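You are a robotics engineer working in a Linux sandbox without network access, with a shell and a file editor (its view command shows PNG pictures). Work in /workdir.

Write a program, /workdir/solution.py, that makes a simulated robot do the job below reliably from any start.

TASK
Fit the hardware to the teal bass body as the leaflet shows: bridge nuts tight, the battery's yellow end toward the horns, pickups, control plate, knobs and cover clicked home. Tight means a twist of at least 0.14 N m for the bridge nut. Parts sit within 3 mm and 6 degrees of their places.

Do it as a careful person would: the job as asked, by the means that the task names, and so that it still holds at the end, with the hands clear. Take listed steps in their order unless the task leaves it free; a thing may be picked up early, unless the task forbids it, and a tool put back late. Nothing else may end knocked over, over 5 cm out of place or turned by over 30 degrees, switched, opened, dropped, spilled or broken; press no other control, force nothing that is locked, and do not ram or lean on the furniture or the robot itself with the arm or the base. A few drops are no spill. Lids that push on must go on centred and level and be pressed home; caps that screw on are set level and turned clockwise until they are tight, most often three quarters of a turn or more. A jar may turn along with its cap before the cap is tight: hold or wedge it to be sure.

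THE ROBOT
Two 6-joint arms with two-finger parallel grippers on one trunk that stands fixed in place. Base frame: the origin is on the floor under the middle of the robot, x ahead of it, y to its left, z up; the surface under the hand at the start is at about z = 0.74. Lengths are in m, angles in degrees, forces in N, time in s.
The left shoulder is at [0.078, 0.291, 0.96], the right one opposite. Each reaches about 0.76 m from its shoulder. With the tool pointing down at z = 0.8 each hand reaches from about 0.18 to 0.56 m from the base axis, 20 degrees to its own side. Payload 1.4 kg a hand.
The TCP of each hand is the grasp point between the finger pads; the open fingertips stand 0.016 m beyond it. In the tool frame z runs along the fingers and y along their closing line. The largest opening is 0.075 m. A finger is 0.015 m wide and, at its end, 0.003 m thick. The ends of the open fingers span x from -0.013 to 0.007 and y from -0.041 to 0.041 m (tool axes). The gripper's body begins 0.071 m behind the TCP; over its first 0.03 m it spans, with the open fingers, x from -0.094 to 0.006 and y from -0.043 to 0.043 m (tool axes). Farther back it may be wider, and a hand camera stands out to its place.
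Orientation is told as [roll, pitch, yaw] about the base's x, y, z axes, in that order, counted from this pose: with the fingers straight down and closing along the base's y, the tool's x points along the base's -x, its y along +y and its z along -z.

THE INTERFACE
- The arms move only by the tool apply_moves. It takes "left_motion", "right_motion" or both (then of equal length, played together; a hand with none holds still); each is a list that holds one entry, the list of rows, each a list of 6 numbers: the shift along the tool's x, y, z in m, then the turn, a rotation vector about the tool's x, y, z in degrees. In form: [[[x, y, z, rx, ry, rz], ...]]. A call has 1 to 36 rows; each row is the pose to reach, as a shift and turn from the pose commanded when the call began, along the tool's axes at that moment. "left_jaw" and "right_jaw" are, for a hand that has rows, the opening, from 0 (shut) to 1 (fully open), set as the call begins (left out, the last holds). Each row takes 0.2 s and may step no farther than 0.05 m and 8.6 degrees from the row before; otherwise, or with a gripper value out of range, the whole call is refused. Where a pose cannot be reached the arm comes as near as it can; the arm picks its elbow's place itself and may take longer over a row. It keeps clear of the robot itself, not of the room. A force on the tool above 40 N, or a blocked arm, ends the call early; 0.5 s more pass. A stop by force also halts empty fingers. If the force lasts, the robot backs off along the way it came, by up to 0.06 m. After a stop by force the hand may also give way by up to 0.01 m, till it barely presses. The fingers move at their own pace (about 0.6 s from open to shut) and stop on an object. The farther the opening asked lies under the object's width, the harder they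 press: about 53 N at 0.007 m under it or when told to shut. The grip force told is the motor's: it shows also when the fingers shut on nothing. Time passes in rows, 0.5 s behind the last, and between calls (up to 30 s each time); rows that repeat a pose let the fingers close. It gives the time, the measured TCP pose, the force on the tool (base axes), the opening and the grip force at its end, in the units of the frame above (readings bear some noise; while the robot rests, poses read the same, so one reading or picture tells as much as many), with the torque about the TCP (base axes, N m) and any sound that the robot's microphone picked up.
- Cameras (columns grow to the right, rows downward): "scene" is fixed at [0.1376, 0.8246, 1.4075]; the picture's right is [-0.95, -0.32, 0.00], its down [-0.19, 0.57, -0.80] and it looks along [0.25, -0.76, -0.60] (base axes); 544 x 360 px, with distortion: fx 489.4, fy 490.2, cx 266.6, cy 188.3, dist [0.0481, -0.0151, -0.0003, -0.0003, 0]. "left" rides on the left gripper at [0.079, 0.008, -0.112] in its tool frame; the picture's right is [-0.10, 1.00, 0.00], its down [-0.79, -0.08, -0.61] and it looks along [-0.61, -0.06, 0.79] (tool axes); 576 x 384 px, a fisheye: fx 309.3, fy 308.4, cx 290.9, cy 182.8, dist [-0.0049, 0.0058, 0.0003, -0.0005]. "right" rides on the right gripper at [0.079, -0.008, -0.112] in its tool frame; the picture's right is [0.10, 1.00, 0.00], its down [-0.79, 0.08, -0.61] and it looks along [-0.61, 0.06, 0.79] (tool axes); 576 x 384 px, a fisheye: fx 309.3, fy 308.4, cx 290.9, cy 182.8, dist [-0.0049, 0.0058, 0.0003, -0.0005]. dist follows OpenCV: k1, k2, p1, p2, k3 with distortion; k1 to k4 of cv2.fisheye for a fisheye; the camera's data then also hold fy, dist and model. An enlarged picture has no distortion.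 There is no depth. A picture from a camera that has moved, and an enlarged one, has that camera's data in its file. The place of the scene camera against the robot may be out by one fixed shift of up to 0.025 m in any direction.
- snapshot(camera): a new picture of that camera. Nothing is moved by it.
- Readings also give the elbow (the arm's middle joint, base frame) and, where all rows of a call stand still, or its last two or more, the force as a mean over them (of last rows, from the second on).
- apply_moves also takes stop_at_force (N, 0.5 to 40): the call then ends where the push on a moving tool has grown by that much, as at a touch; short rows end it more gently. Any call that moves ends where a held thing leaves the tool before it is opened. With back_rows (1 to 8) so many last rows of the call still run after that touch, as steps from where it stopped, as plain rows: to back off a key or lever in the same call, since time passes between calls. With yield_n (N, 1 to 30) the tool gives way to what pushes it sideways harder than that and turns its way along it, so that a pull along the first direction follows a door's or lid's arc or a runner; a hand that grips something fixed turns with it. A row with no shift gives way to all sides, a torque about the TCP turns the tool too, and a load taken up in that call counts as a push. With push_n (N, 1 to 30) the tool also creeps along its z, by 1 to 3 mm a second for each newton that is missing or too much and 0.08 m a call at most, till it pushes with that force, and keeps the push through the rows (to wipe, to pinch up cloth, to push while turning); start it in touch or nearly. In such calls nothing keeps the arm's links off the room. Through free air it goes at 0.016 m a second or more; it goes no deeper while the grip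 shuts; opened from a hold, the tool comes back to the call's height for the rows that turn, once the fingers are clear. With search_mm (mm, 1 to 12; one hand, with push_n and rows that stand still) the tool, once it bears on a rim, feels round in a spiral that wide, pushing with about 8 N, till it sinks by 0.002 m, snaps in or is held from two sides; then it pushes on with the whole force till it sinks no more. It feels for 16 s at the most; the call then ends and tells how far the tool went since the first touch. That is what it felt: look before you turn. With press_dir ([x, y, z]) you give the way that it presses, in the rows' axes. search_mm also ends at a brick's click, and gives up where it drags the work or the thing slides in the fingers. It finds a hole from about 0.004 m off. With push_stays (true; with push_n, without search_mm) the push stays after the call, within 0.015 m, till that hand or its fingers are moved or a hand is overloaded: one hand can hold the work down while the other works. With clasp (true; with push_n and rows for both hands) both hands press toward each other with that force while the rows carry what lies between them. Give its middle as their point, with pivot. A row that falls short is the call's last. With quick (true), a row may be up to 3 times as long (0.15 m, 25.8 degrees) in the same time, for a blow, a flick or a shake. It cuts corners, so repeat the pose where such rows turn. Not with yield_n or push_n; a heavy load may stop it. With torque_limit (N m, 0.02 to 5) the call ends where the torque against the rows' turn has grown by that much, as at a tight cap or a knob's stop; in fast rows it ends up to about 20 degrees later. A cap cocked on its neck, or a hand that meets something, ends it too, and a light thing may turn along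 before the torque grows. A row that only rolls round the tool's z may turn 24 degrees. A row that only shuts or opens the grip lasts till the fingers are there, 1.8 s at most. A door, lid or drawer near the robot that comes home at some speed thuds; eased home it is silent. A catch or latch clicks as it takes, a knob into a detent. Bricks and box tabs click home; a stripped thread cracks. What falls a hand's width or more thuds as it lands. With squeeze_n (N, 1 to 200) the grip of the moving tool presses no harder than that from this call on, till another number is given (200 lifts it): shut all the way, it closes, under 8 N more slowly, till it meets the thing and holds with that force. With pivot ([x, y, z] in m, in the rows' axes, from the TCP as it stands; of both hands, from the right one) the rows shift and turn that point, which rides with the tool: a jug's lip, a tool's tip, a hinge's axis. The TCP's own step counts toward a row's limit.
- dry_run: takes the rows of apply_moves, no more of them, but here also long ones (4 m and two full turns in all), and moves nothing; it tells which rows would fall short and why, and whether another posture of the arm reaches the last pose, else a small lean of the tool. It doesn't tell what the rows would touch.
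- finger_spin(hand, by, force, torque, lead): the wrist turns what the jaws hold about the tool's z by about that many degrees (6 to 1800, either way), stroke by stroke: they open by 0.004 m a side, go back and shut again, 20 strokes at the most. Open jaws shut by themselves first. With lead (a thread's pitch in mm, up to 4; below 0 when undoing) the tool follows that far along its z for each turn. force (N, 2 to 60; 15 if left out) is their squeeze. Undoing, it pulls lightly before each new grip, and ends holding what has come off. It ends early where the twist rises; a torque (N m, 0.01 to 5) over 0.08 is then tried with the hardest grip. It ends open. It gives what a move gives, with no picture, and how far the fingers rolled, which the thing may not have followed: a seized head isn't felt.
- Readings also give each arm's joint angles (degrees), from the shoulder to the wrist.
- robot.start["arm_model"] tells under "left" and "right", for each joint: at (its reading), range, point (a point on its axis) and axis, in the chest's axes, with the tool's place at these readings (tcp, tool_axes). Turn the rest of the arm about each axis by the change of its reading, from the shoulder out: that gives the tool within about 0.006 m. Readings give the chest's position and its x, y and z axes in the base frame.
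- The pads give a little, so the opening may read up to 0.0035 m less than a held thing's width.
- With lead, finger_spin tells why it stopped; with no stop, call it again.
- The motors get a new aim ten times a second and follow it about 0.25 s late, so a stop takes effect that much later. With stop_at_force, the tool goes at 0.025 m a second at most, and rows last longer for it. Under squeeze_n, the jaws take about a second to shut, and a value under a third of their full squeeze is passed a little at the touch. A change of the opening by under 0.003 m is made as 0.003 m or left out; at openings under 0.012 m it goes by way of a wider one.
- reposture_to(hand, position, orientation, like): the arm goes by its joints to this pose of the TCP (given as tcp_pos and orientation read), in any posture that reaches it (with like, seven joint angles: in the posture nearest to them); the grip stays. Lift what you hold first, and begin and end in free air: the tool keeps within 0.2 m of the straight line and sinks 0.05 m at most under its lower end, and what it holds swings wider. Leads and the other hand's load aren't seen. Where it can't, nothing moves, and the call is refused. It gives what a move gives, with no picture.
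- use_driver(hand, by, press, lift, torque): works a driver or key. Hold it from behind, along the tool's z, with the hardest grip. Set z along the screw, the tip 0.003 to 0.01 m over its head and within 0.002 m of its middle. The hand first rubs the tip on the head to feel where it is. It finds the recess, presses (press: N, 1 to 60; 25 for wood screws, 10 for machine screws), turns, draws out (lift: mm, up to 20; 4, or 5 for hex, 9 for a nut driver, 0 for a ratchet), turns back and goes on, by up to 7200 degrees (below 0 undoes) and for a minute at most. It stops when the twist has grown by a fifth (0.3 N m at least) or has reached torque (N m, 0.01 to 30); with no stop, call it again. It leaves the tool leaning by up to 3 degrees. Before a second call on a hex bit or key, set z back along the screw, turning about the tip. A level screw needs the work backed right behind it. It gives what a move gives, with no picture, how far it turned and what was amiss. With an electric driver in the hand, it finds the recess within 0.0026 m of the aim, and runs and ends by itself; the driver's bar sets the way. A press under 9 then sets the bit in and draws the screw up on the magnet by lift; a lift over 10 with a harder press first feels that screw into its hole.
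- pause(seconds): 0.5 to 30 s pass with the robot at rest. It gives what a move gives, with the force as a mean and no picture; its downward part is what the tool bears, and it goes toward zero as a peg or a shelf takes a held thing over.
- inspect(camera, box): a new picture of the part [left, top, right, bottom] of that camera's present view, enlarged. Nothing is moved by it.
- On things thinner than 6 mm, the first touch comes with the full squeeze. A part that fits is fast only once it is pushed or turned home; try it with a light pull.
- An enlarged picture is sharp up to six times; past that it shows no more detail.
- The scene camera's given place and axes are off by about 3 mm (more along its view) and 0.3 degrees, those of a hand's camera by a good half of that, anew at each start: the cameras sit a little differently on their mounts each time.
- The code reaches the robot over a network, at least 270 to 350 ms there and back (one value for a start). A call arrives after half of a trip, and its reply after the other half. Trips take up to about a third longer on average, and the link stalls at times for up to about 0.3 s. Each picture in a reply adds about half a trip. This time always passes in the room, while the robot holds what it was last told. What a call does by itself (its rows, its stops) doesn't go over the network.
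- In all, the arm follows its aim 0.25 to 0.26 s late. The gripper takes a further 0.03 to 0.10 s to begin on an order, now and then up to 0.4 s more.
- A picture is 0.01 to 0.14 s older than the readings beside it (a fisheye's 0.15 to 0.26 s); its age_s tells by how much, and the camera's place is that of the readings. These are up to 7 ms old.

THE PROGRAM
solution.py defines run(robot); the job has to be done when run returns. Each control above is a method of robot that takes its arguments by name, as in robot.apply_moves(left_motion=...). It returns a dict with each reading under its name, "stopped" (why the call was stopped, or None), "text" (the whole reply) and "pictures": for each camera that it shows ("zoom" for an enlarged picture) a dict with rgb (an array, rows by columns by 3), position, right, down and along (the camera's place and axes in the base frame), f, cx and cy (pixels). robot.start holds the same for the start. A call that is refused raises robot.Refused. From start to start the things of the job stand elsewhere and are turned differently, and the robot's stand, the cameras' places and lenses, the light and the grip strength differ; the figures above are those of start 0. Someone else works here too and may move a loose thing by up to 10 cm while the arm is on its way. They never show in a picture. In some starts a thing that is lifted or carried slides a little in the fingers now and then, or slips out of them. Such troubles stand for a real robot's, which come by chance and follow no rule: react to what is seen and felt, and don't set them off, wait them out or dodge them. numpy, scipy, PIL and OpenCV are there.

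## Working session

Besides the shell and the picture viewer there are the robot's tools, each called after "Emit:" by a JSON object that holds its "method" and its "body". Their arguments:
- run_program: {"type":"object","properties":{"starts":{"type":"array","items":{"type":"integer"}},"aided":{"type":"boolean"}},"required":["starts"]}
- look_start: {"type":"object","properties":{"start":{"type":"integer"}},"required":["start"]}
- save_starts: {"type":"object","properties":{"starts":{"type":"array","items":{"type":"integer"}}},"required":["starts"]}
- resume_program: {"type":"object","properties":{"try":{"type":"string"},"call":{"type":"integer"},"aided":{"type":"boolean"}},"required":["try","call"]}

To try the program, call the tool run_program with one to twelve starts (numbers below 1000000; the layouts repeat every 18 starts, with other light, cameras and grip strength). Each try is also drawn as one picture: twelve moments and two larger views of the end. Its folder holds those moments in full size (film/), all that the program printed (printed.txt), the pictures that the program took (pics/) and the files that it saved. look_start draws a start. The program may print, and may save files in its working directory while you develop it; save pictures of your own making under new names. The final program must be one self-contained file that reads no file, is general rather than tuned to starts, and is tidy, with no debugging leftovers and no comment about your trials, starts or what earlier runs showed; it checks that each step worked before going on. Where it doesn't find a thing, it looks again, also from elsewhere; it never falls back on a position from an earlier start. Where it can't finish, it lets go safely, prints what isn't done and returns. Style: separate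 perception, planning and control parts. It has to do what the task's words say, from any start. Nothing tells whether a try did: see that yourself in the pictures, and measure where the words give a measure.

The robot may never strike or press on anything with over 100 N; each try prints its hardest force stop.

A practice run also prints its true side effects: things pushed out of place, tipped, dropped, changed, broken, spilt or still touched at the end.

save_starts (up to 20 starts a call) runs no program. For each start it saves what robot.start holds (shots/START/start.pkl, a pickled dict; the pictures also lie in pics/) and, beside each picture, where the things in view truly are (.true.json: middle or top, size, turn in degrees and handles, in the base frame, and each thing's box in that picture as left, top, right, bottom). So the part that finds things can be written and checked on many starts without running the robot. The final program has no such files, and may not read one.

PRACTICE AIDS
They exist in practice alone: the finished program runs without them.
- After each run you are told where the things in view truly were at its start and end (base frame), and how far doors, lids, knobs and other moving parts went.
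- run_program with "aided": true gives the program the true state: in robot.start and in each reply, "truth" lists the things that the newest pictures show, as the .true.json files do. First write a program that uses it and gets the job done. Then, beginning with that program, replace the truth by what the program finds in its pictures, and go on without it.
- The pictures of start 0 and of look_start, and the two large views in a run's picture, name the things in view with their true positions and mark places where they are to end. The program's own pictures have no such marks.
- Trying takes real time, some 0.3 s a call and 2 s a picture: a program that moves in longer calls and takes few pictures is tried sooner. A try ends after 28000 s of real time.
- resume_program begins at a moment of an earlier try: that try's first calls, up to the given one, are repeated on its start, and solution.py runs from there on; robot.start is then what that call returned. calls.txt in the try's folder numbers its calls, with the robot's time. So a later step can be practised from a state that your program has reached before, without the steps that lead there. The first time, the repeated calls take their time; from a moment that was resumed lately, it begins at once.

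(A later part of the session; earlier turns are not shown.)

```bash
cd /workdir && cat src/64_grasps.py
```

```text
# ======================================================================================
# Planning: grasps, and the way of a part to its seat
# ======================================================================================

PAD = MM * np.array([(x, 0, z) for z in np.arange(14, -11, -1.3)
                     for x in np.arange(6.5, -6.9 - 0.715 * (15 - z), -1.3)])
HOVER, WIDE, NARROW, RELEASE = 0.035, 0.011, 0.006, 0.005
OUT_OF_BOUNDS = 20


@dataclass
class Grasps:
    """Poses of the tool in a part's frame, the widths that they hold and how poorly."""
    tool: np.ndarray
    width: np.ndarray
    cost: np.ndarray


@cache
def grasps_of(kind):
    rows = []
    for line, width, points in kind.grips:
        asides = (0, -4, 4) if kind.size < 0.04 else (0,)
        for side, point, bite, aside in product((1, -1), points, (0.5, 3.5, 7, 12), asides):
            start = np.roll(line, 1)
            tools = (frame(np.cross(side * line, start), side * line, start, np.array(point) * MM)
                     @ turn(Y, np.arange(0, 360, 7.5)) @ shift(aside * MM, 0, bite * MM - TIP))
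            touch = kind.shape.depth(finger_points(tools, PAD, (width - 1.4) * MM)) > 0
            touch = touch.reshape(len(tools), 2, -1)
            count = touch.sum(2)
            middle = touch @ PAD / np.maximum(count, 1)[..., None]
            spread = np.sqrt((touch * ((PAD - middle[:, :, None]) ** 2).sum(-1)).sum(2)
                             / np.maximum(count, 1)).min(1)
            weight = apply(inverse(tools), kind.middle[None])[:, 0]
            lever = np.linalg.norm((weight - middle.mean(1))[:, ::2], axis=1)
            hand = np.concatenate([apply(tools, HAND_BLOCK)] + [
                finger_points(tools, np.vstack([FINGER_END, FINGER_ROOT]), (width + more) * MM)
                for more in (1, 9)], 1)
            clear = kind.shape.depth(hand).max(1) < -0.3 * MM
            depth = TIP - np.where(touch, PAD[:, 2], TIP).min(2).max(1)
            cost = ((2.5 * MM + 0.08 * lever) / np.maximum(spread, 1e-5)
                    + 4 * MM / np.maximum(depth, 1e-5))
            for k in np.flatnonzero(clear & (count.min(1) >= 8) & (cost < 3.5)):
                rows.append((tools[k], width * MM, cost[k]))
    return Grasps(*(np.array(column) for column in zip(*rows)))


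def upward(tools):
    """The direction along which the fingers can come and go without sweeping sideways.

    It is the steepest one, but for a slant that leads out from under the platform's edge.
    """
    slant = np.clip(0.7 - np.abs(tools[..., 0, 3:] - PLATFORM_FRONT) / 0.05, 0, 0.4)
    line, way = tools[..., :3, 1], Z + slant * X
    return unit(way - line * (line * way).sum(-1, keepdims=True))


def hovering(tools, height=HOVER):
    return shift(upward(tools) * height) @ tools


def lean_costs(tools):
    lean = angle(tools[..., :3, 2], -Z)
    return (lean / 55) ** 2 + np.maximum(lean - 60, 0) / 8


def stance_costs(terrain, arm, tools, opening):
    """How awkward it is to come down to each pose; infinite if it can't be done.

    Without an arm, only the hand is judged.
    """
    shape, opening = tools.shape[:-2], np.broadcast_to(opening, tools.shape[:-2]).ravel()
    tools = tools.reshape(-1, 4, 4)
    costs = lean_costs(tools) + 3 * np.abs(tools[:, 2, 1])
    fits = (np.abs(tools[:, 2, 1]) < 0.55) & (tools[:, 2, 2] < 0.1)
    for height, margin in ((0, 0), (HOVER, 0.004)):
        poses, keep = hovering(tools[fits], height), np.flatnonzero(fits)
        if arm is None:
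            fits[keep] = hand_fits(terrain, poses, opening[keep], margin)
        else:
            q = arm.solve(poses)
            costs[keep] += 2 / np.maximum(arm.slack(q), 1)
            fits[keep] = arm_fits(terrain, arm, q, opening[keep], margin) & (arm.slack(q) > 3)
    costs[fits] += 0.8 * ~hand_fits(terrain, tools[fits], opening[fits], 0.002)
    likeness = sum((np.linalg.norm((tools - pose)[:, :3, 3], axis=1) < 0.03)
                   * np.exp(-2 * ((tools - pose)[:, :3, :3] ** 2).sum((1, 2)))
                   for pose in terrain.shunned)
    return np.where(fits, costs + 3 * np.minimum(likeness, 3), np.inf).reshape(shape)


def approach(terrain, arm, tool, opening, load=None, least=HOVER):
    """The angles at the lowest pose over this one to which the hand can safely travel."""
    q = arm.solve(np.array([hovering(tool, least + more) for more in np.arange(0, 0.05, 0.008)]))
    fits = [arm_fits(terrain, arm, q, opening, margin, load) for margin in (0.008, 0.004)]
    return q[np.argmax(np.sum(fits, 0))]


def cheapest(costs, tools):
    """The least cost along the first axis, and the tool's pose that goes with it."""
    best, index = costs.argmin(0), np.arange(costs.shape[1])
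    return costs[best, index], tools[best, index]


def best_stances(terrain, arm, kind, pose, spare):
    """For each grasp of a part in this pose or a twin of it, the least cost and the tool's pose."""
    grasps = grasps_of(kind)
    tools = pose @ kind.twins[:, None] @ grasps.tool
    return cheapest(stance_costs(terrain, arm, tools, grasps.width + spare), tools)


class Rest:
    """A part lying on one of its faces on open ground at the origin, and each grasp's costs there.

    It can be set down somewhat tipped about the closing line, as long as it falls onto that face.
    """

    def __init__(self, kind, up):
        grasps, hull = grasps_of(kind), kind.shape.hull - kind.middle
        self.pose = lay_down(kind, swing(up, Z), np.zeros(3))
        ground = Terrain.flat(0)
        self.take_cost, self.take = best_stances(ground, None, kind, self.pose, WIDE)

        def heights(attitudes):
            return -(attitudes[..., 2, :3] @ hull.T).min(-1)

        tips = np.arange(1, 46.0)
        rising = np.diff(heights(turn(np.array([X, -X, Y, -Y])[:, None], tips) @ self.pose)) > 0
        self.unsteadiness = 0.0 if kind.round else 12 / (1 + np.cumprod(rising, 1).sum(1).min())
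        tools = self.pose @ kind.twins[:, None] @ grasps.tool
        poses = self.pose @ kind.twins[(10 * np.abs(tools[..., 2, 1]) + tools[..., 2, 2]).argmin(0)]
        lines, costs, tools = (poses @ grasps.tool)[:, :3, 1], [], []
        for tip in (0, -4, 4, -8, 8, -15, 15):
            far, farther = (heights(turn(lines, share * tip) @ poses) for share in (2, 2.2))
            tipped = spin(turn(lines, tip) @ poses)
            tools.append(shift(0, 0, heights(tipped)) @ tipped @ shift(-kind.middle) @ grasps.tool)
            cost = stance_costs(ground, None, tools[-1], grasps.width + WIDE) + abs(tip) / 10
            costs.append(np.where(farther >= far, cost + self.unsteadiness, np.inf))
        self.put_cost, self.put = cheapest(np.array(costs), np.array(tools))


@cache
def rests_of(kind):
    return [Rest(kind, up) for up in kind.faces]


def resting_places(terrain, kind, pose, count=4):
    """Frames in which the part, posed so, lies well supported and clear of everything.

    For each heading there are some on either side of the mat and some on the body, spread out,
    with much room about them and in easy reach.
    """
    skin = apply(pose, np.vstack([kind.shape.hull, kind.shape.skin]))
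    feet = skin[skin[:, 2] < 0.001] * 1.1 + 0.003 * unit(skin[skin[:, 2] < 0.001])
    places = []
    for height, sides in ((MAT_TOP, (1, -1)), (BODY_TOP, (0,))):
        room = terrain.level_room(height)[::6, ::6]
        spots, room = Terrain.GRID.points(height)[::6, ::6][room > 0.016], room[room > 0.016]
        worth = np.minimum(room, 0.06) - 0.15 * np.hypot(spots[:, 0] - 0.38, 0.4 * spots[:, 1])
        for tries in shift(spots) @ turns(24)[:, None]:
            fits = (terrain.height(apply(tries, skin[::3]), 0.01) < height + 0.001).all(1)
            fits[fits] = (terrain.height(apply(tries[fits], feet)) > height - 0.001).all(1)
            for side in sides:
                left = fits & (side * spots[:, 1] >= 0)
                for _ in range(count):
                    if left.any():
                        best = np.flatnonzero(left)[worth[left].argmax()]
                        left &= np.linalg.norm(spots - spots[best], axis=1) > 0.06
                        places.append(tries[best])
    return np.array(places).reshape(-1, 4, 4)


@dataclass
class Carry:
    """Take a part with the tool at one pose and bring it to another, where it then lies so.

    The risk is that of the taking. A rough carry only pinches the part, whatever its faces.
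    """
    cost: float
    risk: float
    hand: str
    grasp: np.ndarray
    width: float
    opening: float
    pick: np.ndarray
    place: np.ndarray
    rest: np.ndarray = None
    rough: bool = False


def flattened(kind, pose):
    """The rotation that would put a part onto the face that it is nearest to lying on."""
    ups = (pose @ kind.twins)[:, :3, :3] @ np.transpose(kind.faces)
    return swing(max(np.swapaxes(ups, 1, 2).reshape(-1, 3), key=lambda up: up[2]), Z)


def pick_stances(terrain, arm, part):
    """For each grasp of a part as it lies: the least cost, the tool's pose and the opening."""
    grasps = grasps_of(part.kind)
    openings = np.minimum(grasps.width + [[WIDE], [NARROW]], OPEN)
    costs, tools = map(np.array, zip(*(
        best_stances(terrain, arm, part.kind, part.pose, opening - grasps.width)
        for opening in openings)))
    costs = costs + grasps.cost + [[0], [1]]
    return *cheapest(costs, tools), cheapest(costs, openings)[1]


def seat_stances(terrain, arm, kind, seat):
    """For each grasp, the cost of putting the part into its seat, and the tool's pose when home."""
    raised = shift(0, 0, kind.let_go * MM)
    costs, tools = best_stances(terrain, arm, kind, raised @ seat, RELEASE)
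    tools, fits = inverse(raised) @ tools, np.isfinite(costs)
    costs[fits] += 0.4 * ~hand_fits(terrain, tools[fits], grasps_of(kind).width[fits] + RELEASE)
    if kind.clicks:
        points = np.tile(apply(seat, kind.middle), (fits.sum(), 1))
        costs[fits] += 0.4 * ~can_press(arm, tools[fits], points)
    slant = angle(apply(tools, CAMERA_STALK[:1])[:, 0] - seat[:3, 3], Z)
    costs += (np.maximum(slant - 42, 0) / 12) ** 2 + (grasps_of(kind).width > 0.055)
    return 1.5 * costs, tools


def plan_carry(terrain, arms, part, seat, extra=3.0, choice=24):
    """The first carry on the part's best way to its seat; each further one costs so much extra.

    Where no grasp serves both ends, the part is set down in between, to be taken anew.
    """
    kind, grasps, hands = part.kind, grasps_of(part.kind), list(arms)
    seat_cost, seat_tool = map(np.array, zip(*(seat_stances(terrain, arms[hand], kind, seat)
                                               for hand in hands)))
    pick_cost, pick_tool, opening = map(np.array, zip(*(
        pick_stances(terrain, arms[hand], part) for hand in hands)))

    def carry(cost, h, g, place, rest=None):
        return Carry(cost, pick_cost[h, g], hands[h], grasps.tool[g], grasps.width[g],
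                     opening[h, g], pick_tool[h, g], place, rest)

    def shortlist(costs):
        order = np.argsort(costs, axis=1)[:, :choice]
        return [(h, row[np.isfinite(costs[h, row])]) for h, row in enumerate(order)]

    if not np.isfinite(pick_cost.min() + seat_cost.min()):
        return None
    h, g = np.unravel_index((pick_cost + seat_cost).argmin(), pick_cost.shape)
    best = carry((pick_cost + seat_cost)[h, g], h, g, seat_tool[h, g])
    if best.cost <= pick_cost.min() + seat_cost.min() + extra + 1:
        return best

    rests, onward = rests_of(kind), seat_cost
    for _ in range(3):
        for rest in rests:
            remaining = (rest.take_cost + grasps.cost + onward).min() + extra
            onward = np.minimum(onward, rest.put_cost + remaining + 2)
    for rest in rests:
        places = resting_places(terrain, kind, rest.pose)
        second = np.full(len(places), np.inf)
        for h, gs in shortlist(rest.take_cost + grasps.cost + onward):
            costs = stance_costs(terrain, arms[hands[h]], places[:, None] @ rest.take[gs],
                                 grasps.width[gs] + WIDE) + grasps.cost[gs] + onward[h, gs]
            second = np.minimum(second, costs.min(1, initial=np.inf) + extra)
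        unmoved = (np.linalg.norm((places[:, :3, 3] - part.centre)[:, :2], axis=1) / 0.08
                   + kind.turn_between(places @ rest.pose, part.pose) / 60)
        second += 3 * np.exp(-unmoved ** 2)
        places, second = places[np.isfinite(second)], second[np.isfinite(second)]
        for h, gs in shortlist(pick_cost + rest.put_cost):
            tools = places[:, None] @ rest.put[gs]
            costs = (stance_costs(terrain, arms[hands[h]], tools, grasps.width[gs] + WIDE)
                     + pick_cost[h, gs] + rest.put_cost[gs] - lean_costs(rest.put[gs])
                     + second[:, None])
            if costs.size and costs.min() < best.cost:
                n, k = np.unravel_index(costs.argmin(), costs.shape)
                best = carry(costs[n, k], h, gs[k], tools[n, k], places[n] @ rest.pose)
    return best if np.isfinite(best.cost) else None


def pinch_contacts(part, tools):
    """For pads that close on a part from each pose: the middle, the width and how poor the hold."""
    points = np.vstack([part.kind.shape.point, part.kind.shape.skin])
    local = (inverse(tools) @ part.pose).astype(np.float32)
    x, y, z = np.moveaxis(apply(local, points[::1 + len(points) // 500].astype(np.float32)), -1, 0)
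    inside = np.minimum(np.minimum(0.015 - z, 0.007 - x), 0.81 * (x + 0.0176 - 0.715 * z))
    sides = [[np.where(inside > rim, side * y, -1).max(1) for side in (1, -1)]
             for rim in (0, -0.0025, 0.0025)]
    width, loose, tight = np.sum(sides, 1)
    touches = [(inside > 0) & (side * y > far[:, None] - 0.0012)
               for side, far in zip((1, -1), sides[0])]
    one, other = (np.stack([(touch * x).sum(1), (touch * z).sum(1)], -1)
                  / np.maximum(touch.sum(1), 1)[:, None] for touch in touches)
    skew = np.linalg.norm(one - other, axis=1) / np.maximum(width, MM)
    weight = apply(local, part.kind.middle[None])[:, 0, ::2]
    cost = ((loose - tight) / 0.003 + (skew / 0.35) ** 2
            + np.linalg.norm((one + other) / 2 - weight, axis=1) / 0.008)
    return (sides[0][0] - sides[0][1]) / 2, width + MM, np.where(width > 0.008, cost, np.inf)


def lenient_costs(terrain, arm, tools, openings):
    """Stance costs that grow with how far a pose would have to go up and ahead to be feasible."""
    costs = np.full(len(tools), np.inf)
    for leeway in (0, 1.5, 3, 6, 12):
        left = np.isinf(costs)
        costs[left] = OUT_OF_BOUNDS * leeway + stance_costs(
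            terrain, arm, shift(leeway * MM * (X + Z)) @ tools[left], openings[left])
    return costs


def pinches(terrain, hand, arm, part, rng):
    """Rough carries as far as the taking goes, found by trying at random; the best come first.

    A try is a yaw, roll and pitch, a shift aside and inward, and the room at each finger (mm).
    """
    low, high = np.array([(-999, -35, -60, -8, -8, 3, 3), (999, 35, 60, 14, 12, 10, 10)])
    tries = rng.uniform(low, high, (40000, 7))
    tries[:, 1:3] *= rng.random((len(tries), 2)) ** 0.7
    around = terrain.plus([(part.kind.shape, part.pose)])
    for scatter in (1.0, 0.8, 0.6, 0.4, 0.0):
        yaw, roll, pitch, aside, bite = tries.T[:5]
        tools = (shift(part.centre) @ turn(Z, yaw) @ turn(X, roll) @ turn(Y, pitch) @ DOWN
                 @ shift(aside * MM, 0, bite * MM - TIP))
        keep = arm.slack(arm.solve(tools)) > 3
        tries, tools, room = tries[keep], tools[keep], tries[keep, 5:] * MM
        if not keep.any():
            return []
        middle, width, risks = map(np.concatenate, zip(*(
            pinch_contacts(part, batch) for batch in np.array_split(tools, 10))))
        tools, openings = tools @ shift(0, middle, 0), width + room.sum(1)
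        picks = tools @ shift(0, (room[:, 0] - room[:, 1]) / 2, 0)
        risks = np.where((risks < 5) & (openings < OPEN), risks + 1 + 0.002 * (1 / room).sum(1),
                         np.inf)
        keep = np.isfinite(risks)
        risks[keep] += lenient_costs(around, arm, picks[keep], openings[keep])
        best = [k for k in np.argsort(risks)[:40] if np.isfinite(risks[k])]
        if not best:
            return []
        tries = np.repeat(tries[best], 4000 // len(best), 0)
        tries = np.clip(tries + scatter * rng.normal(0, (8, 4, 5, 2, 1.5, 1.5, 1.5), tries.shape),
                        low, high)
    return [Carry(risks[k], risks[k], hand, inverse(part.pose) @ tools[k], width[k], openings[k],
                  picks[k], None, rough=True) for k in best[:10] if risks[k] < OUT_OF_BOUNDS]


def plan_pinch(terrain, arms, part, rng):
    """A rough carry that sets a part which lies awkwardly down in the open, as it lay."""
    kind = part.kind
    options = [carry for hand, arm in arms.items()
               for carry in pinches(terrain, hand, arm, part, rng)]
    lying = lay_down(kind, flattened(kind, part.pose) @ spin(part.pose), np.zeros(3))
    places = resting_places(terrain, kind, lying)
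    foot = shift(*-part.centre[:2], -part.hull[:, 2].min()) @ part.pose
    for carry, drop in product(sorted(options, key=lambda carry: carry.risk), (0.001, 0.005, 0.01)):
        tools = places @ shift(0, 0, drop) @ foot @ carry.grasp
        costs = stance_costs(terrain, arms[carry.hand], tools, min(carry.width + WIDE, OPEN))
        if np.isfinite(costs).any():
            return replace(carry, place=tools[costs.argmin()], rest=places[costs.argmin()] @ lying)
    return None


def hooked(seat, corner, aside, height, tipped=1):
    """The cover over its box with a corner tipped down, so far outside and so high (mm)."""
    x, y = corner
    inner = MM * np.array([28.6 * x, 13 * y, 0])
    return (seat @ shift(inner + MM * np.array([aside * x, aside * y, height]))
            @ turn([-8 * y, 5 * x, 0], tipped) @ shift(-inner))


def hooking_corners(terrain, arm, seat, grip, opening):
    """The corners by which the held cover can be hooked on, the easiest first."""
    corners = np.array(list(product((1, -1), repeat=2)))
    costs = stance_costs(terrain, arm, np.array([hooked(seat, corner, 5, 12) for corner in corners])
                         @ inverse(grip), opening)
    return corners[np.argsort(costs)[:np.isfinite(costs).sum()]]


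def fingertips_at(points):
    """Poses of the tool that set the closed fingers down on one of the points, and on which."""
    leans = (turns(24)[:, None] @ turn(Y, np.arange(-60, 46, 7.5)) @ DOWN).reshape(-1, 4, 4)
    corner = shift(0.007 * np.sign(leans[:, 2, 0].round(2)), 0, -TIP)
    tools = shift(points)[:, None] @ leans @ corner
    return tools.reshape(-1, 4, 4), np.repeat(points, len(leans), 0)


@dataclass
class Drag:
    """Press on a point of a part with the tool at this pose, and slide both by the move."""
    risk: float
    hand: str
    pick: np.ndarray
    point: np.ndarray
    move: np.ndarray
    opening: float = 0.024


def plan_drag(terrain, arms, part):
    """The best drag of a part over even ground to where it can be taken."""
    kind, best = part.kind, None
    tops = part.centre + 0.004 * np.array([0 * X, X, -X, Y, -Y])
    tops[:, 2] = Terrain.flat(0).plus([(kind.shape, part.pose)]).height(tops)
    tools, tops = fingertips_at(tops[tops[:, 2] > part.centre[2]])
    stances = {hand: stance_costs(terrain, arm, shift(0, 0, MM) @ tools, Drag.opening)
               + np.linalg.norm((tops - part.centre)[:, :2], axis=1) / 0.004
               for hand, arm in arms.items()}
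    skin, floor = apply(part.pose, kind.shape.skin), part.hull[:, 2].min()
    sunk = np.maximum(terrain.height(skin) - skin[:, 2], 0)
    for direction in turns(16)[:, :3, 0]:
        for length in np.arange(0.005, 0.121, 0.005):
            move = length * direction
            ring = part.centre + move + layers(circle(0.012, sides=8), 0)
            if ((terrain.height(skin + move) - skin[:, 2] > sunk.max() + 0.002).any()
                    or (terrain.height(ring) < floor - 0.003).any()):
                break
            if round(length / 0.005) not in (3, 6, 10, 16, 24):
                continue
            moved = Part(kind, lay_down(kind, flattened(kind, part.pose) @ spin(part.pose),
                                        np.r_[(part.centre + move)[:2], floor]))
            after = min(pick_stances(terrain, arm, moved)[0].min() for arm in arms.values())
            for hand, costs in stances.items():
                keep = np.flatnonzero(np.isfinite(costs) & np.isfinite(after))
                ways = shift(np.outer((0.33, 0.67, 1), move) + MM * Z)[:, None] @ tools[keep]
                risks = np.maximum(stance_costs(terrain, arms[hand], ways, 0.0).max(0), costs[keep])
                risks += after + 3 + length / 0.1
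                if len(keep) and risks.min() < (best.risk if best else np.inf):
                    k = keep[risks.argmin()]
                    best = Drag(risks.min(), hand, tools[k], tops[k], move)
    return best
```

```bash
cd /workdir && cat src/80_handling.py
```

```text
# ======================================================================================
# Control: taking parts, setting them down and putting them in
# ======================================================================================

STROKE_STEP, HOP, HOME, CLICK_FORCES = 5, 0.005, 0.0018, (10, 18, 26, 33)


def nearest_twin(kind, seat, pose):
    """The seat, turned as the part may be so that it is nearest to this pose."""
    if kind.round:
        return shift(seat[:3, 3]) @ swing(pose[:3, 2], seat[:3, 2]) @ spin(pose)
    return min(seat @ kind.twins, key=lambda twin: gap(twin, pose)[1])


class Hold:
    """A part between an arm's fingers; the grip is its pose in the tool's frame.

    The bias is how far touches have found it to be from where the pictures show it.
    """

    def __init__(self, arm, part, grip, carry):
        self.arm, self.part, self.kind, self.rough = arm, part, part.kind, carry.rough
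        self.width = arm.opening if carry.rough else carry.width
        self.way_back = replace(carry, place=arm.tool, grasp=inverse(grip), rest=part.pose)
        self.bias = np.zeros(3)
        self.set_grip(grip)

    def set_grip(self, grip):
        shape = self.kind.shape
        self.grip, self.arm.load = grip, apply(grip, np.vstack([shape.hull, shape.skin[::4]]))

    @property
    def pose(self):
        return self.arm.tool @ self.grip

    @property
    def firm(self):
        least = max(0.005, self.width / 3) if self.rough else self.width - 0.0045
        return least < self.arm.opening < self.width + 0.003

    def gauge(self, higher, most):
        """A touch tells that the part is so much higher than thought, along the camera's sight."""
        ray = unit(self.grip[:3, 3] - self.arm.lens.eye)
        move = ray * np.clip(higher / (self.arm.tool[2, :3] @ ray), -most, most)
        self.bias = self.bias + move
        self.set_grip(shift(move) @ self.grip)
        if np.linalg.norm(self.bias) > 0.0085:
            raise Trouble(f"the {self.kind.name} does not come down on the rim of its seat")

    def tool_for(self, pose):
        return pose @ inverse(self.grip)

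    def check(self):
        if not self.firm:
            raise Trouble(f"the {self.kind.name} is not in the fingers as it should be")

    def refit(self, view, play, blockers=()):
        """See how the part sits in the fingers, where it was known to so many mm."""
        self.check()
        tool = self.arm.tool
        seen = tool @ shift(-self.bias) @ self.grip
        fit = fit_held(self.kind, seen, tool, -upward(tool), view, play, blockers)
        if fit.support < 0.25:
            raise Trouble(f"the {self.kind.name} does not show in the fingers")
        self.set_grip(shift(self.bias) @ inverse(tool) @ fit.pose)
        return fit

    def look(self, play):
        """Make sure of the part in the fingers; how a pinched one sits is left open."""
        self.check()
        if not self.rough:
            self.refit(self.arm.enlarge(apply(self.pose, self.kind.shape.hull), 0.012), play)

    def lower(self, pose, beyond):
        """Go down gently to this pose of the part, and so much farther as far as it can."""
        self.arm.glide(self.tool_for(shift(0, 0, -beyond) @ pose), stride=0.003, bearing=True)
        self.check()

    def release(self, spare, carried=True):
        """Stop pressing and open the fingers by that much."""
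        self.arm.load = None
        self.arm.relax()
        self.arm.set_jaw(self.width + spare, 3)
        if carried:
            self.part.pose = self.pose


class Fitter:
    """Brings one part after another to its seat."""

    def __init__(self, bench):
        self.bench, self.hold, self.stance = bench, None, None

    def plan(self, part, seat):
        """The next carry; the clutter counts for less if there is no safe way otherwise."""
        bench, best, least = self.bench, None, np.inf
        arms = {hand: arm.kinematics for hand, arm in bench.arms.items()}
        for doubted, risk in ((0, 0), (0.005, 1), (0.015, 4), (1, 6)):
            terrain = bench.room_for(part, doubted)
            for rough in (False, True):
                if least > 5 + risk:
                    carry = (plan_pinch(terrain, arms, part, bench.rng) if rough
                             else plan_carry(terrain, arms, part, seat))
                    if carry and carry.risk + risk + 2 * rough < least:
                        best, least = carry, carry.risk + risk + 2 * rough
        drag = plan_drag(bench.room_for(part, 0.005), arms, part) if least > 7 else None
        return drag if drag and drag.risk < least else best

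    def sight(self, arm, part):
        """The pose of a loose part as the hand over it sees it."""
        kind, view = part.kind, arm.enlarge(part.hull, 0.014)
        flat = gap(flattened(kind, part.pose), np.eye(4))[1] < 3
        prior = doubt((4, 4, 1.2), (0.7, 0.7, 5) if flat else (3, 3, 5))
        blockers = [(self.bench.terrain([part], 1), np.eye(4), 0.0)]
        fit = max((fit_part(kind, part.pose, view, prior, spans + (2, 1.5, 1, 0.7), part.centre,
                            blockers) for spans in ((3,), (7, 5, 3))), key=lambda fit: fit.support)
        if fit.support < 0.4:
            part.studied = False
            raise Trouble(f"the {kind.name} does not lie as it did")
        return fit.pose

    def come_over(self, part, move):
        """Bring the hand close over a part; returns its arm and the move's pick as now seen."""
        bench, self.stance = self.bench, move.pick
        arm, terrain = bench.use(move.hand), bench.terrain(doubted=0.015)
        over = approach(terrain, arm.kinematics, move.pick, move.opening)
        top = layers(part.hull[:, :2], part.hull[:, 2].max())
        aside = vantage(terrain, arm.kinematics, arm.lens, over, top, bench.rng)
        arm.go(terrain, *((over, move.opening) if aside is None else (aside, OPEN)), 0.008)
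        seen = self.sight(arm, part)
        if part.kind.round:
            seen = nearest_twin(part.kind, seen, part.pose)
        tool, part.pose = seen @ inverse(part.pose) @ move.pick, seen
        if aside is not None:
            arm.go(terrain, approach(terrain, arm.kinematics, tool, move.opening), move.opening,
                   0.008)
        tips = finger_points(tool[None], FINGER_END, move.opening)[0, :, 2].min()
        above = hovering(tool, max(part.hull[:, 2].max() - tips + 0.005, 0.022))
        arm.glide(above)
        arm.settle_at(above, 0.0012, 2)
        return arm, tool

    def drag(self, part, drag):
        """Slide a part along under the tips of the closed fingers."""
        arm, tool = self.come_over(part, drag)
        self.bench.shunned.append(tool)
        arm.set_jaw(0)
        arm.glide(hovering(tool, -0.003), stride=0.004, bearing=True)
        start, part.studied = arm.tool, False
        moves = shift(np.outer(np.linspace(0, 1, 12), drag.move))
        points = apply(moves, apply(tool @ inverse(drag.pick), drag.point)[None])[:, 0]
        arm.bear_down(start, points[0], 3)
        arm.follow(arm.kinematics.pressing(moves @ start, points, 3), 0.004, bearing=True)
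        arm.relax()
        part.pose = shift((arm.tool - start)[:3, 3] * [1, 1, 0]) @ part.pose
        arm.rise(HOVER)

    def take(self, part, carry):
        """Close the fingers on a part, lift it and see how it sits in them."""
        arm, tool = self.come_over(part, carry)
        arm.descend(tool)
        grip = inverse(arm.tool) @ tool @ inverse(carry.grasp)
        arm.set_jaw(0, 3, 200 * part.kind.size + 4 if carry.rough else 200)
        grip = shift(0, -apply(grip, carry.grasp[:3, 3])[1], 0) @ grip
        self.hold, part.studied = Hold(arm, part, grip, carry), False
        self.hold.check()
        self.bench.loose.remove(part)
        arm.rise(HOVER + 0.005)
        self.hold.look(1.2)

    def let_go(self, spare, note):
        hold, self.hold = self.hold, None
        hold.release(spare)
        note(hold.part)
        hold.arm.rise(HOVER)

    def set_down(self, carry):
        """Put the held part where the carry ends, so that it comes to lie as planned."""
        bench, hold, arm, self.stance = self.bench, self.hold, self.hold.arm, carry.place
        pose = carry.place @ inverse(carry.grasp)
        tool = hold.tool_for(nearest_twin(hold.kind, pose, carry.place @ hold.grip))
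        arm.go(bench.terrain(doubted=0.015), arm.kinematics.solve(hovering(tool)), None, 0.008)
        with suppress(Trouble):
            hold.look(0.4)
        hold.check()
        pose = nearest_twin(hold.kind, pose, hold.pose)
        arm.settle_at(hold.tool_for(shift(0, 0, 0.008) @ pose), 0.002, 2)
        for beyond in (0.005, 0.009):
            hold.lower(pose, beyond)
            if (pose - hold.pose)[2, 3] < beyond - 0.003:
                break
        self.let_go(WIDE, bench.loose.append)
        part, ground = hold.part, apply(carry.rest, hold.kind.shape.hull)[:, 2].min()
        part.pose = lay_down(part.kind, flattened(part.kind, part.pose) @ spin(part.pose),
                             np.r_[part.centre[:2], ground])
        part.studied = not carry.rough

    def see_seat(self, view, kind, number, hidden=()):
        """Where a seat truly is: by the body with all its parts, then by what it is cut into."""
        bench, pivot = self.bench, (self.bench.body @ kind.seat(number))[:3, 3]
        others = [part for part in bench.fitted if part is not bench.seated(kind, number)]
        placed = [(part.kind.shape, part.kind.seat(part.number)) for part in others]
        hidden = [*hidden, *((part.kind.shape, part.pose, 2 * MM) for part in bench.fitted
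                             if part not in others)]
        whole = fit_assembly(view, bench.body, placed, pivot, hidden)
        if whole.support < 0.33:
            raise Trouble(f"the seat of the {kind.name} does not show")
        if whole.support > 0.45 and gap(level(whole.pose, BODY_TOP), bench.body)[0] > 0.002:
            bench.settle(whole.pose, bench.mat)
        bearer, place = (kind.host.shape, kind.host.seat(0)) if kind.host else (BODY, np.eye(4))
        hidden += [(shape, whole.pose @ pose, MM) for shape, pose in placed if shape is not bearer]
        hidden += [(BODY_BLOCK, whole.pose, -0.5 * MM)] * (bearer is not BODY)
        fit = fit_shape(bearer, whole.pose @ place, [view], doubt((0.7, 0.7, 0.4), (0.2, 0.2, 0.5)),
                        (1.5, 1, 0.7, 0.5), pivot, hidden)
        return (fit.pose @ inverse(place) if fit.support > 0.4 else whole.pose) @ kind.seat(number)

    def aim(self, number):
        """The seat, as one picture shows it together with the held part."""
        hold, kind = self.hold, self.hold.kind
        seat = self.bench.body @ kind.seat(number)
        view = hold.arm.enlarge(np.vstack([apply(pose, kind.shape.hull)
                                           for pose in (seat, hold.pose)]), 0.028)
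        hold.refit(view, 0.3, [(BODY_BLOCK, self.bench.body, 0.0)]
                   + [(part.kind.shape, part.pose, 0.5 * MM) for part in self.bench.fitted])
        seat = self.see_seat(view, kind, number, [(kind.shape, hold.pose, MM)])
        return nearest_twin(kind, seat, hold.pose)

    def come_to_seat(self, carry, number):
        """Bring the held part close over its seat; returns the seat as seen from there."""
        bench, hold, arm, kind = self.bench, self.hold, self.hold.arm, self.hold.kind
        seat = nearest_twin(kind, bench.body @ kind.seat(number), carry.place @ hold.grip)
        terrain, entry = bench.terrain(doubted=0.015), kind.entry * MM
        tool = hold.tool_for(shift(0, 0, entry) @ seat)
        arm.go(terrain, approach(terrain, arm.kinematics, tool, arm.opening, arm.load, 0.012), None,
               0.008)
        seat = self.aim(number)
        height = (hold.pose - seat)[2, 3]
        if height > entry + 0.017:
            arm.settle_at(hold.tool_for(shift(0, 0, height) @ seat), 0.001, 3)
        arm.settle_at(hold.tool_for(shift(0, 0, entry + HOP + MM) @ seat), 0.0004, 3)
        return self.aim(number)

    def hook_on(self, seat):
        """Tip the held cover over a corner of its box, draw it snug there and lay it level."""
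        hold, arm, touching = self.hold, self.hold.arm, 4.4
        corners = hooking_corners(self.bench.terrain(doubted=1), arm.kinematics, seat, hold.grip,
                                  arm.opening)
        for corner in np.tile(corners, (2, 1)):
            arm.settle_at(hold.tool_for(hooked(seat, corner, 5, 13)), 0.001, 3)
            hold.lower(hooked(seat, corner, 5, touching), 0.007)
            hold.gauge((hooked(seat, corner, 5, touching) - hold.pose)[2, 3], 0.005)
            way = [hold.tool_for(hooked(seat, corner, *step))
                   for step in ((4, 3), (-5, 3), (-5, 3, 0), (-4, -2, 0))]
            arm.glide(*way, stride=0.002, sweep=1.5, bearing=True)
            arm.bear_down(arm.tool, seat[:3, 3], 4.5)
            if (hold.pose - seat)[2, 3] < 0.004:
                return seat
            arm.rise(HOP + 0.006)
            seat = self.aim(0)
        return self.hop_in(seat, 0)

    def hop_in(self, seat, number):
        """Hop the held part onto its seat until it sinks in; returns the seat as last seen.

        A small part is first set down beside the way in, to feel how high the rim holds it.
        """
        hold, arm, kind = self.hold, self.hold.arm, self.hold.kind
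        entry, caught, drift, rim = kind.entry * MM, kind.caught * MM, np.zeros(3), np.inf
        for attempt in range(20):
            feeling = kind.beside is not None and attempt % 6 == 0
            aside = (0.0055 * (arm.tool if kind.round else seat)[:3, :3] @ kind.beside if feeling
                     else 0.5 * MM * np.sqrt(max(attempt - 3, 0)) * turn(Z, 137 * attempt)[:3, 0])
            arm.settle_at(hold.tool_for(shift(aside + (entry + HOP) * Z) @ seat),
                          0.001 if feeling else 0.0004, 3)
            hold.lower(shift(aside - drift + entry * Z) @ seat, 0.003)
            arm.bear_down(arm.tool, apply(hold.pose, kind.middle), 4.5)
            landed = (hold.pose - seat)[:3, 3] - aside
            seat = self.aim(number)
            seen, felt = entry - (hold.pose - seat)[2, 3], rim - arm.tool[2, 3]
            if feeling or kind.beside is None and seen < caught:
                hold.gauge(seen, 0.009 if feeling else 0.003)
                rim = arm.tool[2, 3]
            elif seen > caught / 2 and felt > caught:
                return seat
            drift += 0.4 * landed * [1, 1, 0] * (not feeling)
            arm.rise(HOP + MM + max(entry - (hold.pose - seat)[2, 3], 0))
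        raise Trouble(f"the {kind.name} does not enter its seat")

    def press(self, arm, tool, point, forces, play=np.inf):
        """Press with growing force until a click is heard; tells whether it was.

        If the tool stays above its pose by more than the play, the part is perched on something.
        """
        link, snaps, perched = self.bench.link, self.bench.link.snaps, False
        with suppress(Trouble):
            for force in forces:
                stopped = arm.bear_down(tool, point, force)["stopped"]
                perched = (arm.tool - tool)[2, 3] > play and link.snaps == snaps
                if stopped or perched or link.snaps > snaps:
                    break
        arm.relax()
        if perched:
            raise Trouble("the part does not go down into its seat")
        return link.snaps > snaps

    def insert(self, carry, number):
        """Put the held part into its seat, as deep as the fingers can take it, and let go."""
        bench, hold, arm, kind = self.bench, self.hold, self.hold.arm, self.hold.kind
        snaps, self.stance, hold.part.number = bench.link.snaps, carry.place, number
        seat = self.come_to_seat(carry, number)
        seat = self.hook_on(seat) if kind is COVER else self.hop_in(seat, number)
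        pose = shift(0, 0, (seat - hold.pose)[2, 3] + 0.006 * (kind is NUT)) @ hold.pose
        tool, point = hold.tool_for(pose), apply(pose, kind.middle)
        if kind is NUT or hand_fits(bench.room_for(hold.part, 1), tool[None],
                                    hold.width + RELEASE)[0]:
            hold.lower(pose, 0.004)
            self.press(arm, tool, point, *((CLICK_FORCES, 0.0028) if kind.clicks else ((4,),)))
        else:
            hold.lower(shift(0, 0, kind.let_go * MM) @ pose, 0.0)
        hold.part.fast = kind is not NUT and (bench.link.snaps > snaps or not kind.clicks)
        self.let_go(RELEASE + MM, bench.seat)

    def see_fitted(self, view, part):
        """How far above its seat a view shows a fitted part; None if it does not show it there."""
        kind, bench = part.kind, self.bench
        seat = self.see_seat(view, kind, part.number)
        body = seat @ inverse(kind.seat(part.number))
        blockers = [(BODY_BLOCK, body, 0.0)] + [
            (other.kind.shape, body @ inverse(bench.body) @ other.pose, 0.0)
            for other in bench.fitted if other is not part]
        fits = [fit_shape(kind.shape, shift(0, 0, height) @ seat, [view],
                          doubt((0.4, 0.4, 3), (1.5, 1.5, 0.7)), (2.5, 2, 1.5, 1, 0.7, 0.5),
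                          blockers=blockers) for height in np.arange(0, kind.entry, 3.5) * MM]
        fit = max(fits, key=lambda fit: fit.support - np.interp(
            (fit.pose - seat)[2, 3], (-0.003, -0.002, 0, 0.02), (0.2, 0, 0, 0.12)))
        colour = colour_match(view, kind, fit.pose, blockers, BODY_TOP + 0.003)
        there = (fit.support > 0.45 and fit.length > kind.size
                 and colour > (0.6 if kind is COVER else 0.25)
                 and (kind is not SADDLE or markedness(view, kind, fit.pose) > 0.1))
        return (fit.pose - seat)[2, 3] if there else None

    def measure(self, arm, part):
        """How far above its seat a fitted part stands, seen by this arm or else from elsewhere.

        A part that should be home by now is given a second look if it does not seem so.
        """
        bench, views, heights = self.bench, [], []
        while len(views) < 3 and len(heights) <= part.fast and min(heights, default=1) > HOME:
            if views or arm is None or angle(apply(arm.tool, arm.lens.eye) - part.centre, Z) < 16:
                arm = bench.look_at(part.centre, part.kind.size, views)
            arm.back_off(bench.terrain(doubted=1), 0.003)
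            if arm.opening < OPEN - 0.003:
                arm.set_jaw(OPEN)
            views.append(arm.enlarge(part.hull, 0.028))
            height = self.see_fitted(views[-1], part)
            heights += [] if height is None else [height]
        if not heights:
            bench.loosen(part)
            raise Trouble(f"the {part.kind.name} is not in its seat")
        return min(heights)

    def push_home(self, part):
        """Press on a part that lies in its seat with the tips of the closed fingers."""
        bench, kind = self.bench, part.kind
        terrain = bench.terrain(doubted=1)
        points = apply(part.pose, [(x, 0, 0) for x in ((-0.02, 0.02) if kind is PLATE else (0,))])
        points[:, 2] = terrain.height(points)
        (tools, points), costs = fingertips_at(points), {}
        for hand, arm in bench.arms.items():
            costs[hand] = stance_costs(terrain, arm.kinematics, shift(0, 0, 0.004) @ tools, 0.0)
            fits = np.isfinite(costs[hand])
            costs[hand][fits] += 5 * ~can_press(arm.kinematics, tools[fits], points[fits])
        hand = min(HANDS, key=lambda hand: costs[hand].min())
        best = costs[hand].argmin()
        if not np.isfinite(costs[hand][best]):
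            raise Trouble(f"no way to press the {kind.name}")
        arm, tool, point = bench.use(hand), tools[best], points[best]
        bench.shunned.append(tool)
        arm.go(terrain, arm.kinematics.solve(hovering(tool, 0.025)), 0.0, 0.006)
        arm.settle_at(hovering(tool, 0.008), 0.001, 3)
        arm.glide(hovering(tool, -0.003), stride=0.003, bearing=True)
        part.fast |= self.press(arm, tool, point, CLICK_FORCES if kind.clicks else (8,))
        arm.rise(HOVER)
        return arm

    def turning_ways(self, part, arm, terrain):
        """The tool's poses along the best clockwise stroke on a nut, and how far it turns."""
        best, step = (0, None), STROKE_STEP
        for tilt in np.arange(-30, 46, 7.5):
            tools = (shift(part.pose[:3, 3] + 0.011 * Z) @ turn(Z, -np.arange(0, 720, step))
                     @ turn(Y, tilt) @ DOWN @ shift(0, 0, 0.003 - TIP))
            q = arm.kinematics.solve(tools)
            fits = np.isfinite(stance_costs(terrain, arm.kinematics, tools, 0.0237 + 0.008))
            fits[1:] &= np.abs(np.diff(q, axis=0)).max(1) < 3 * step
            for first in np.flatnonzero(fits[:len(fits) // 2]):
                count = np.cumprod(fits[first:first + 44]).sum()
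                if step * (count - 1) - abs(tilt) > best[0]:
                    best = (step * (count - 1) - abs(tilt), tools[first:first + count])
        return best

    def tighten(self, part, height, torque=0.3):
        """Screw a nut down its stud, stroke by stroke, until it takes that twist."""
        bench, width = self.bench, 0.0237
        terrain = bench.terrain([part], 1)
        ways = {hand: self.turning_ways(part, arm, terrain) for hand, arm in bench.arms.items()}
        hand = max(HANDS, key=lambda hand: ways[hand][0])
        if ways[hand][0] < 15:
            raise Trouble("no room to turn the bridge nut")
        arm, way = bench.use(hand), ways[hand][1]
        arm.go(bench.terrain(doubted=1), arm.kinematics.solve(hovering(way[len(way) // 2])), OPEN,
               0.006)
        view = arm.enlarge(part.hull, 0.028)
        way = shift((self.see_seat(view, NUT, part.number) - part.pose)[:3, 3]) @ way
        arm.set_jaw(width + 0.008)
        arm.settle_at(shift(0, 0, height + 0.018) @ way[len(way) // 2], 0.001, 2)
        back = way[len(way) // 2::-1]
        turned = 0.0
        while turned < 10 * 360:
            lift = shift(0, 0, max(height - turned / 360 * MM, 0))
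            arm.follow(arm.kinematics.solve(lift @ back), sweep=8)
            arm.settle_at(lift @ way[0], 0.001, 2)
            arm.set_jaw(0, 3)
            if not 0.019 < arm.opening < 0.026:
                raise Trouble("the bridge nut is not between the fingers")
            before = arm.reading("ft_torque")[2]
            reply = arm.follow(arm.kinematics.solve(lift @ way), sweep=6, bearing=True,
                               torque_limit=torque)
            tight = reply["stopped"] and self.wring(arm, part, before, torque) > 0.7 * torque
            reached = np.argmin([gap(arm.tool, tool)[1] for tool in way])
            arm.relax()
            arm.set_jaw(width + 0.008)
            if tight:
                part.fast = True
                arm.rise(HOVER)
                return arm
            turned, back = turned + max(reached * STROKE_STEP, 30), way[reached::-1]
        raise Trouble("the bridge nut does not get tight")

    def wring(self, arm, part, before, torque):
        """Turn a gripped nut on by a few degrees, up to that twist; returns the twist felt."""
        start, felt = arm.tool, []
        for degrees in np.arange(2, 15, 1.5):
            tool = shift(part.centre) @ turn(Z, -degrees) @ shift(-part.centre) @ start
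            arm.glide(tool, bearing=True, settle=3)
            felt.append(arm.reading("ft_torque")[2] - before)
            if min(felt[-2:]) > torque:
                break
        return np.sort(felt)[-2:].mean()

    def bring(self, kind, number):
        """Put a loose part into that seat, by as many carries as it takes; returns the last arm."""
        bench = self.bench
        part = bench.seek(kind)
        for _ in range(6):
            if not (part.studied or bench.study(part)):
                raise Trouble(f"the {kind.name} is not where it was")
            carry = self.plan(part, bench.body @ kind.seat(number))
            if not carry:
                raise Trouble(f"no way to take the {kind.name} to its seat")
            if isinstance(carry, Drag):
                self.drag(part, carry)
                continue
            self.take(part, carry)
            if carry.rest is None:
                self.insert(carry, number)
                return bench.arms[carry.hand]
            self.set_down(carry)
        raise Trouble(f"the {kind.name} does not come to lie as it is needed")

    def fit(self, kind, number):
        """Fill a seat, or go on with the part that is in it, and see that the part is home."""
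        arm = None if self.bench.seated(kind, number) else self.bring(kind, number)
        part = self.bench.seated(kind, number)
        height = self.measure(arm, part)
        for _ in range(5):
            if height > HOME or not part.fast:
                arm = self.tighten(part, height) if kind is NUT else self.push_home(part)
                height = self.measure(arm, part)
        part.home = height <= HOME
        if not part.home:
            raise Trouble(f"the {kind.name} does not go home")
        if not part.fast:
            print(f"The {kind.name} is pressed home, but it was not heard to click.")

    def recover(self):
        """After a mishap: put back what is still held, and get both hands open and clear."""
        bench, hold = self.bench, self.hold
        if self.stance is not None:
            bench.shunned.append(self.stance)
        if hold and hold.firm:
            if hold.part in bench.loose:
                bench.loose.remove(hold.part)
            with suppress(*MISHAPS):
                hold.arm.relax()
                hold.arm.back_off(bench.terrain(doubted=1))
                self.set_down(hold.way_back)
                hold.part.studied = False
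        if self.hold:
            self.give_up()
        for arm in bench.arms.values():
            with suppress(Trouble):
                arm.relax()
                arm.back_off(bench.terrain(doubted=0.015))
        self.stance = None

    def give_up(self):
        """Open the fingers where they are, after lowering what they may still hold."""
        bench, hold, arm = self.bench, self.hold, self.hold.arm
        self.hold, taken, held = None, hold.part not in bench.loose, arm.opening > 0.004
        if taken and held:
            hull = apply(hold.pose, hold.kind.shape.hull)
            drop = (hull[:, 2] - bench.terrain(doubted=1).height(hull).clip(TABLE_TOP)).min()
            with suppress(Trouble):
                arm.glide(shift(0, 0, -max(drop, 0)) @ arm.tool, stride=0.006, bearing=True)
        hold.release(max(arm.opening - hold.width, 0) + WIDE, taken)
        if taken and bench.over_seat(hold.part):
            bench.seat(hold.part)
        elif taken:
            (bench.loosen if held else bench.lose)(hold.part)
```

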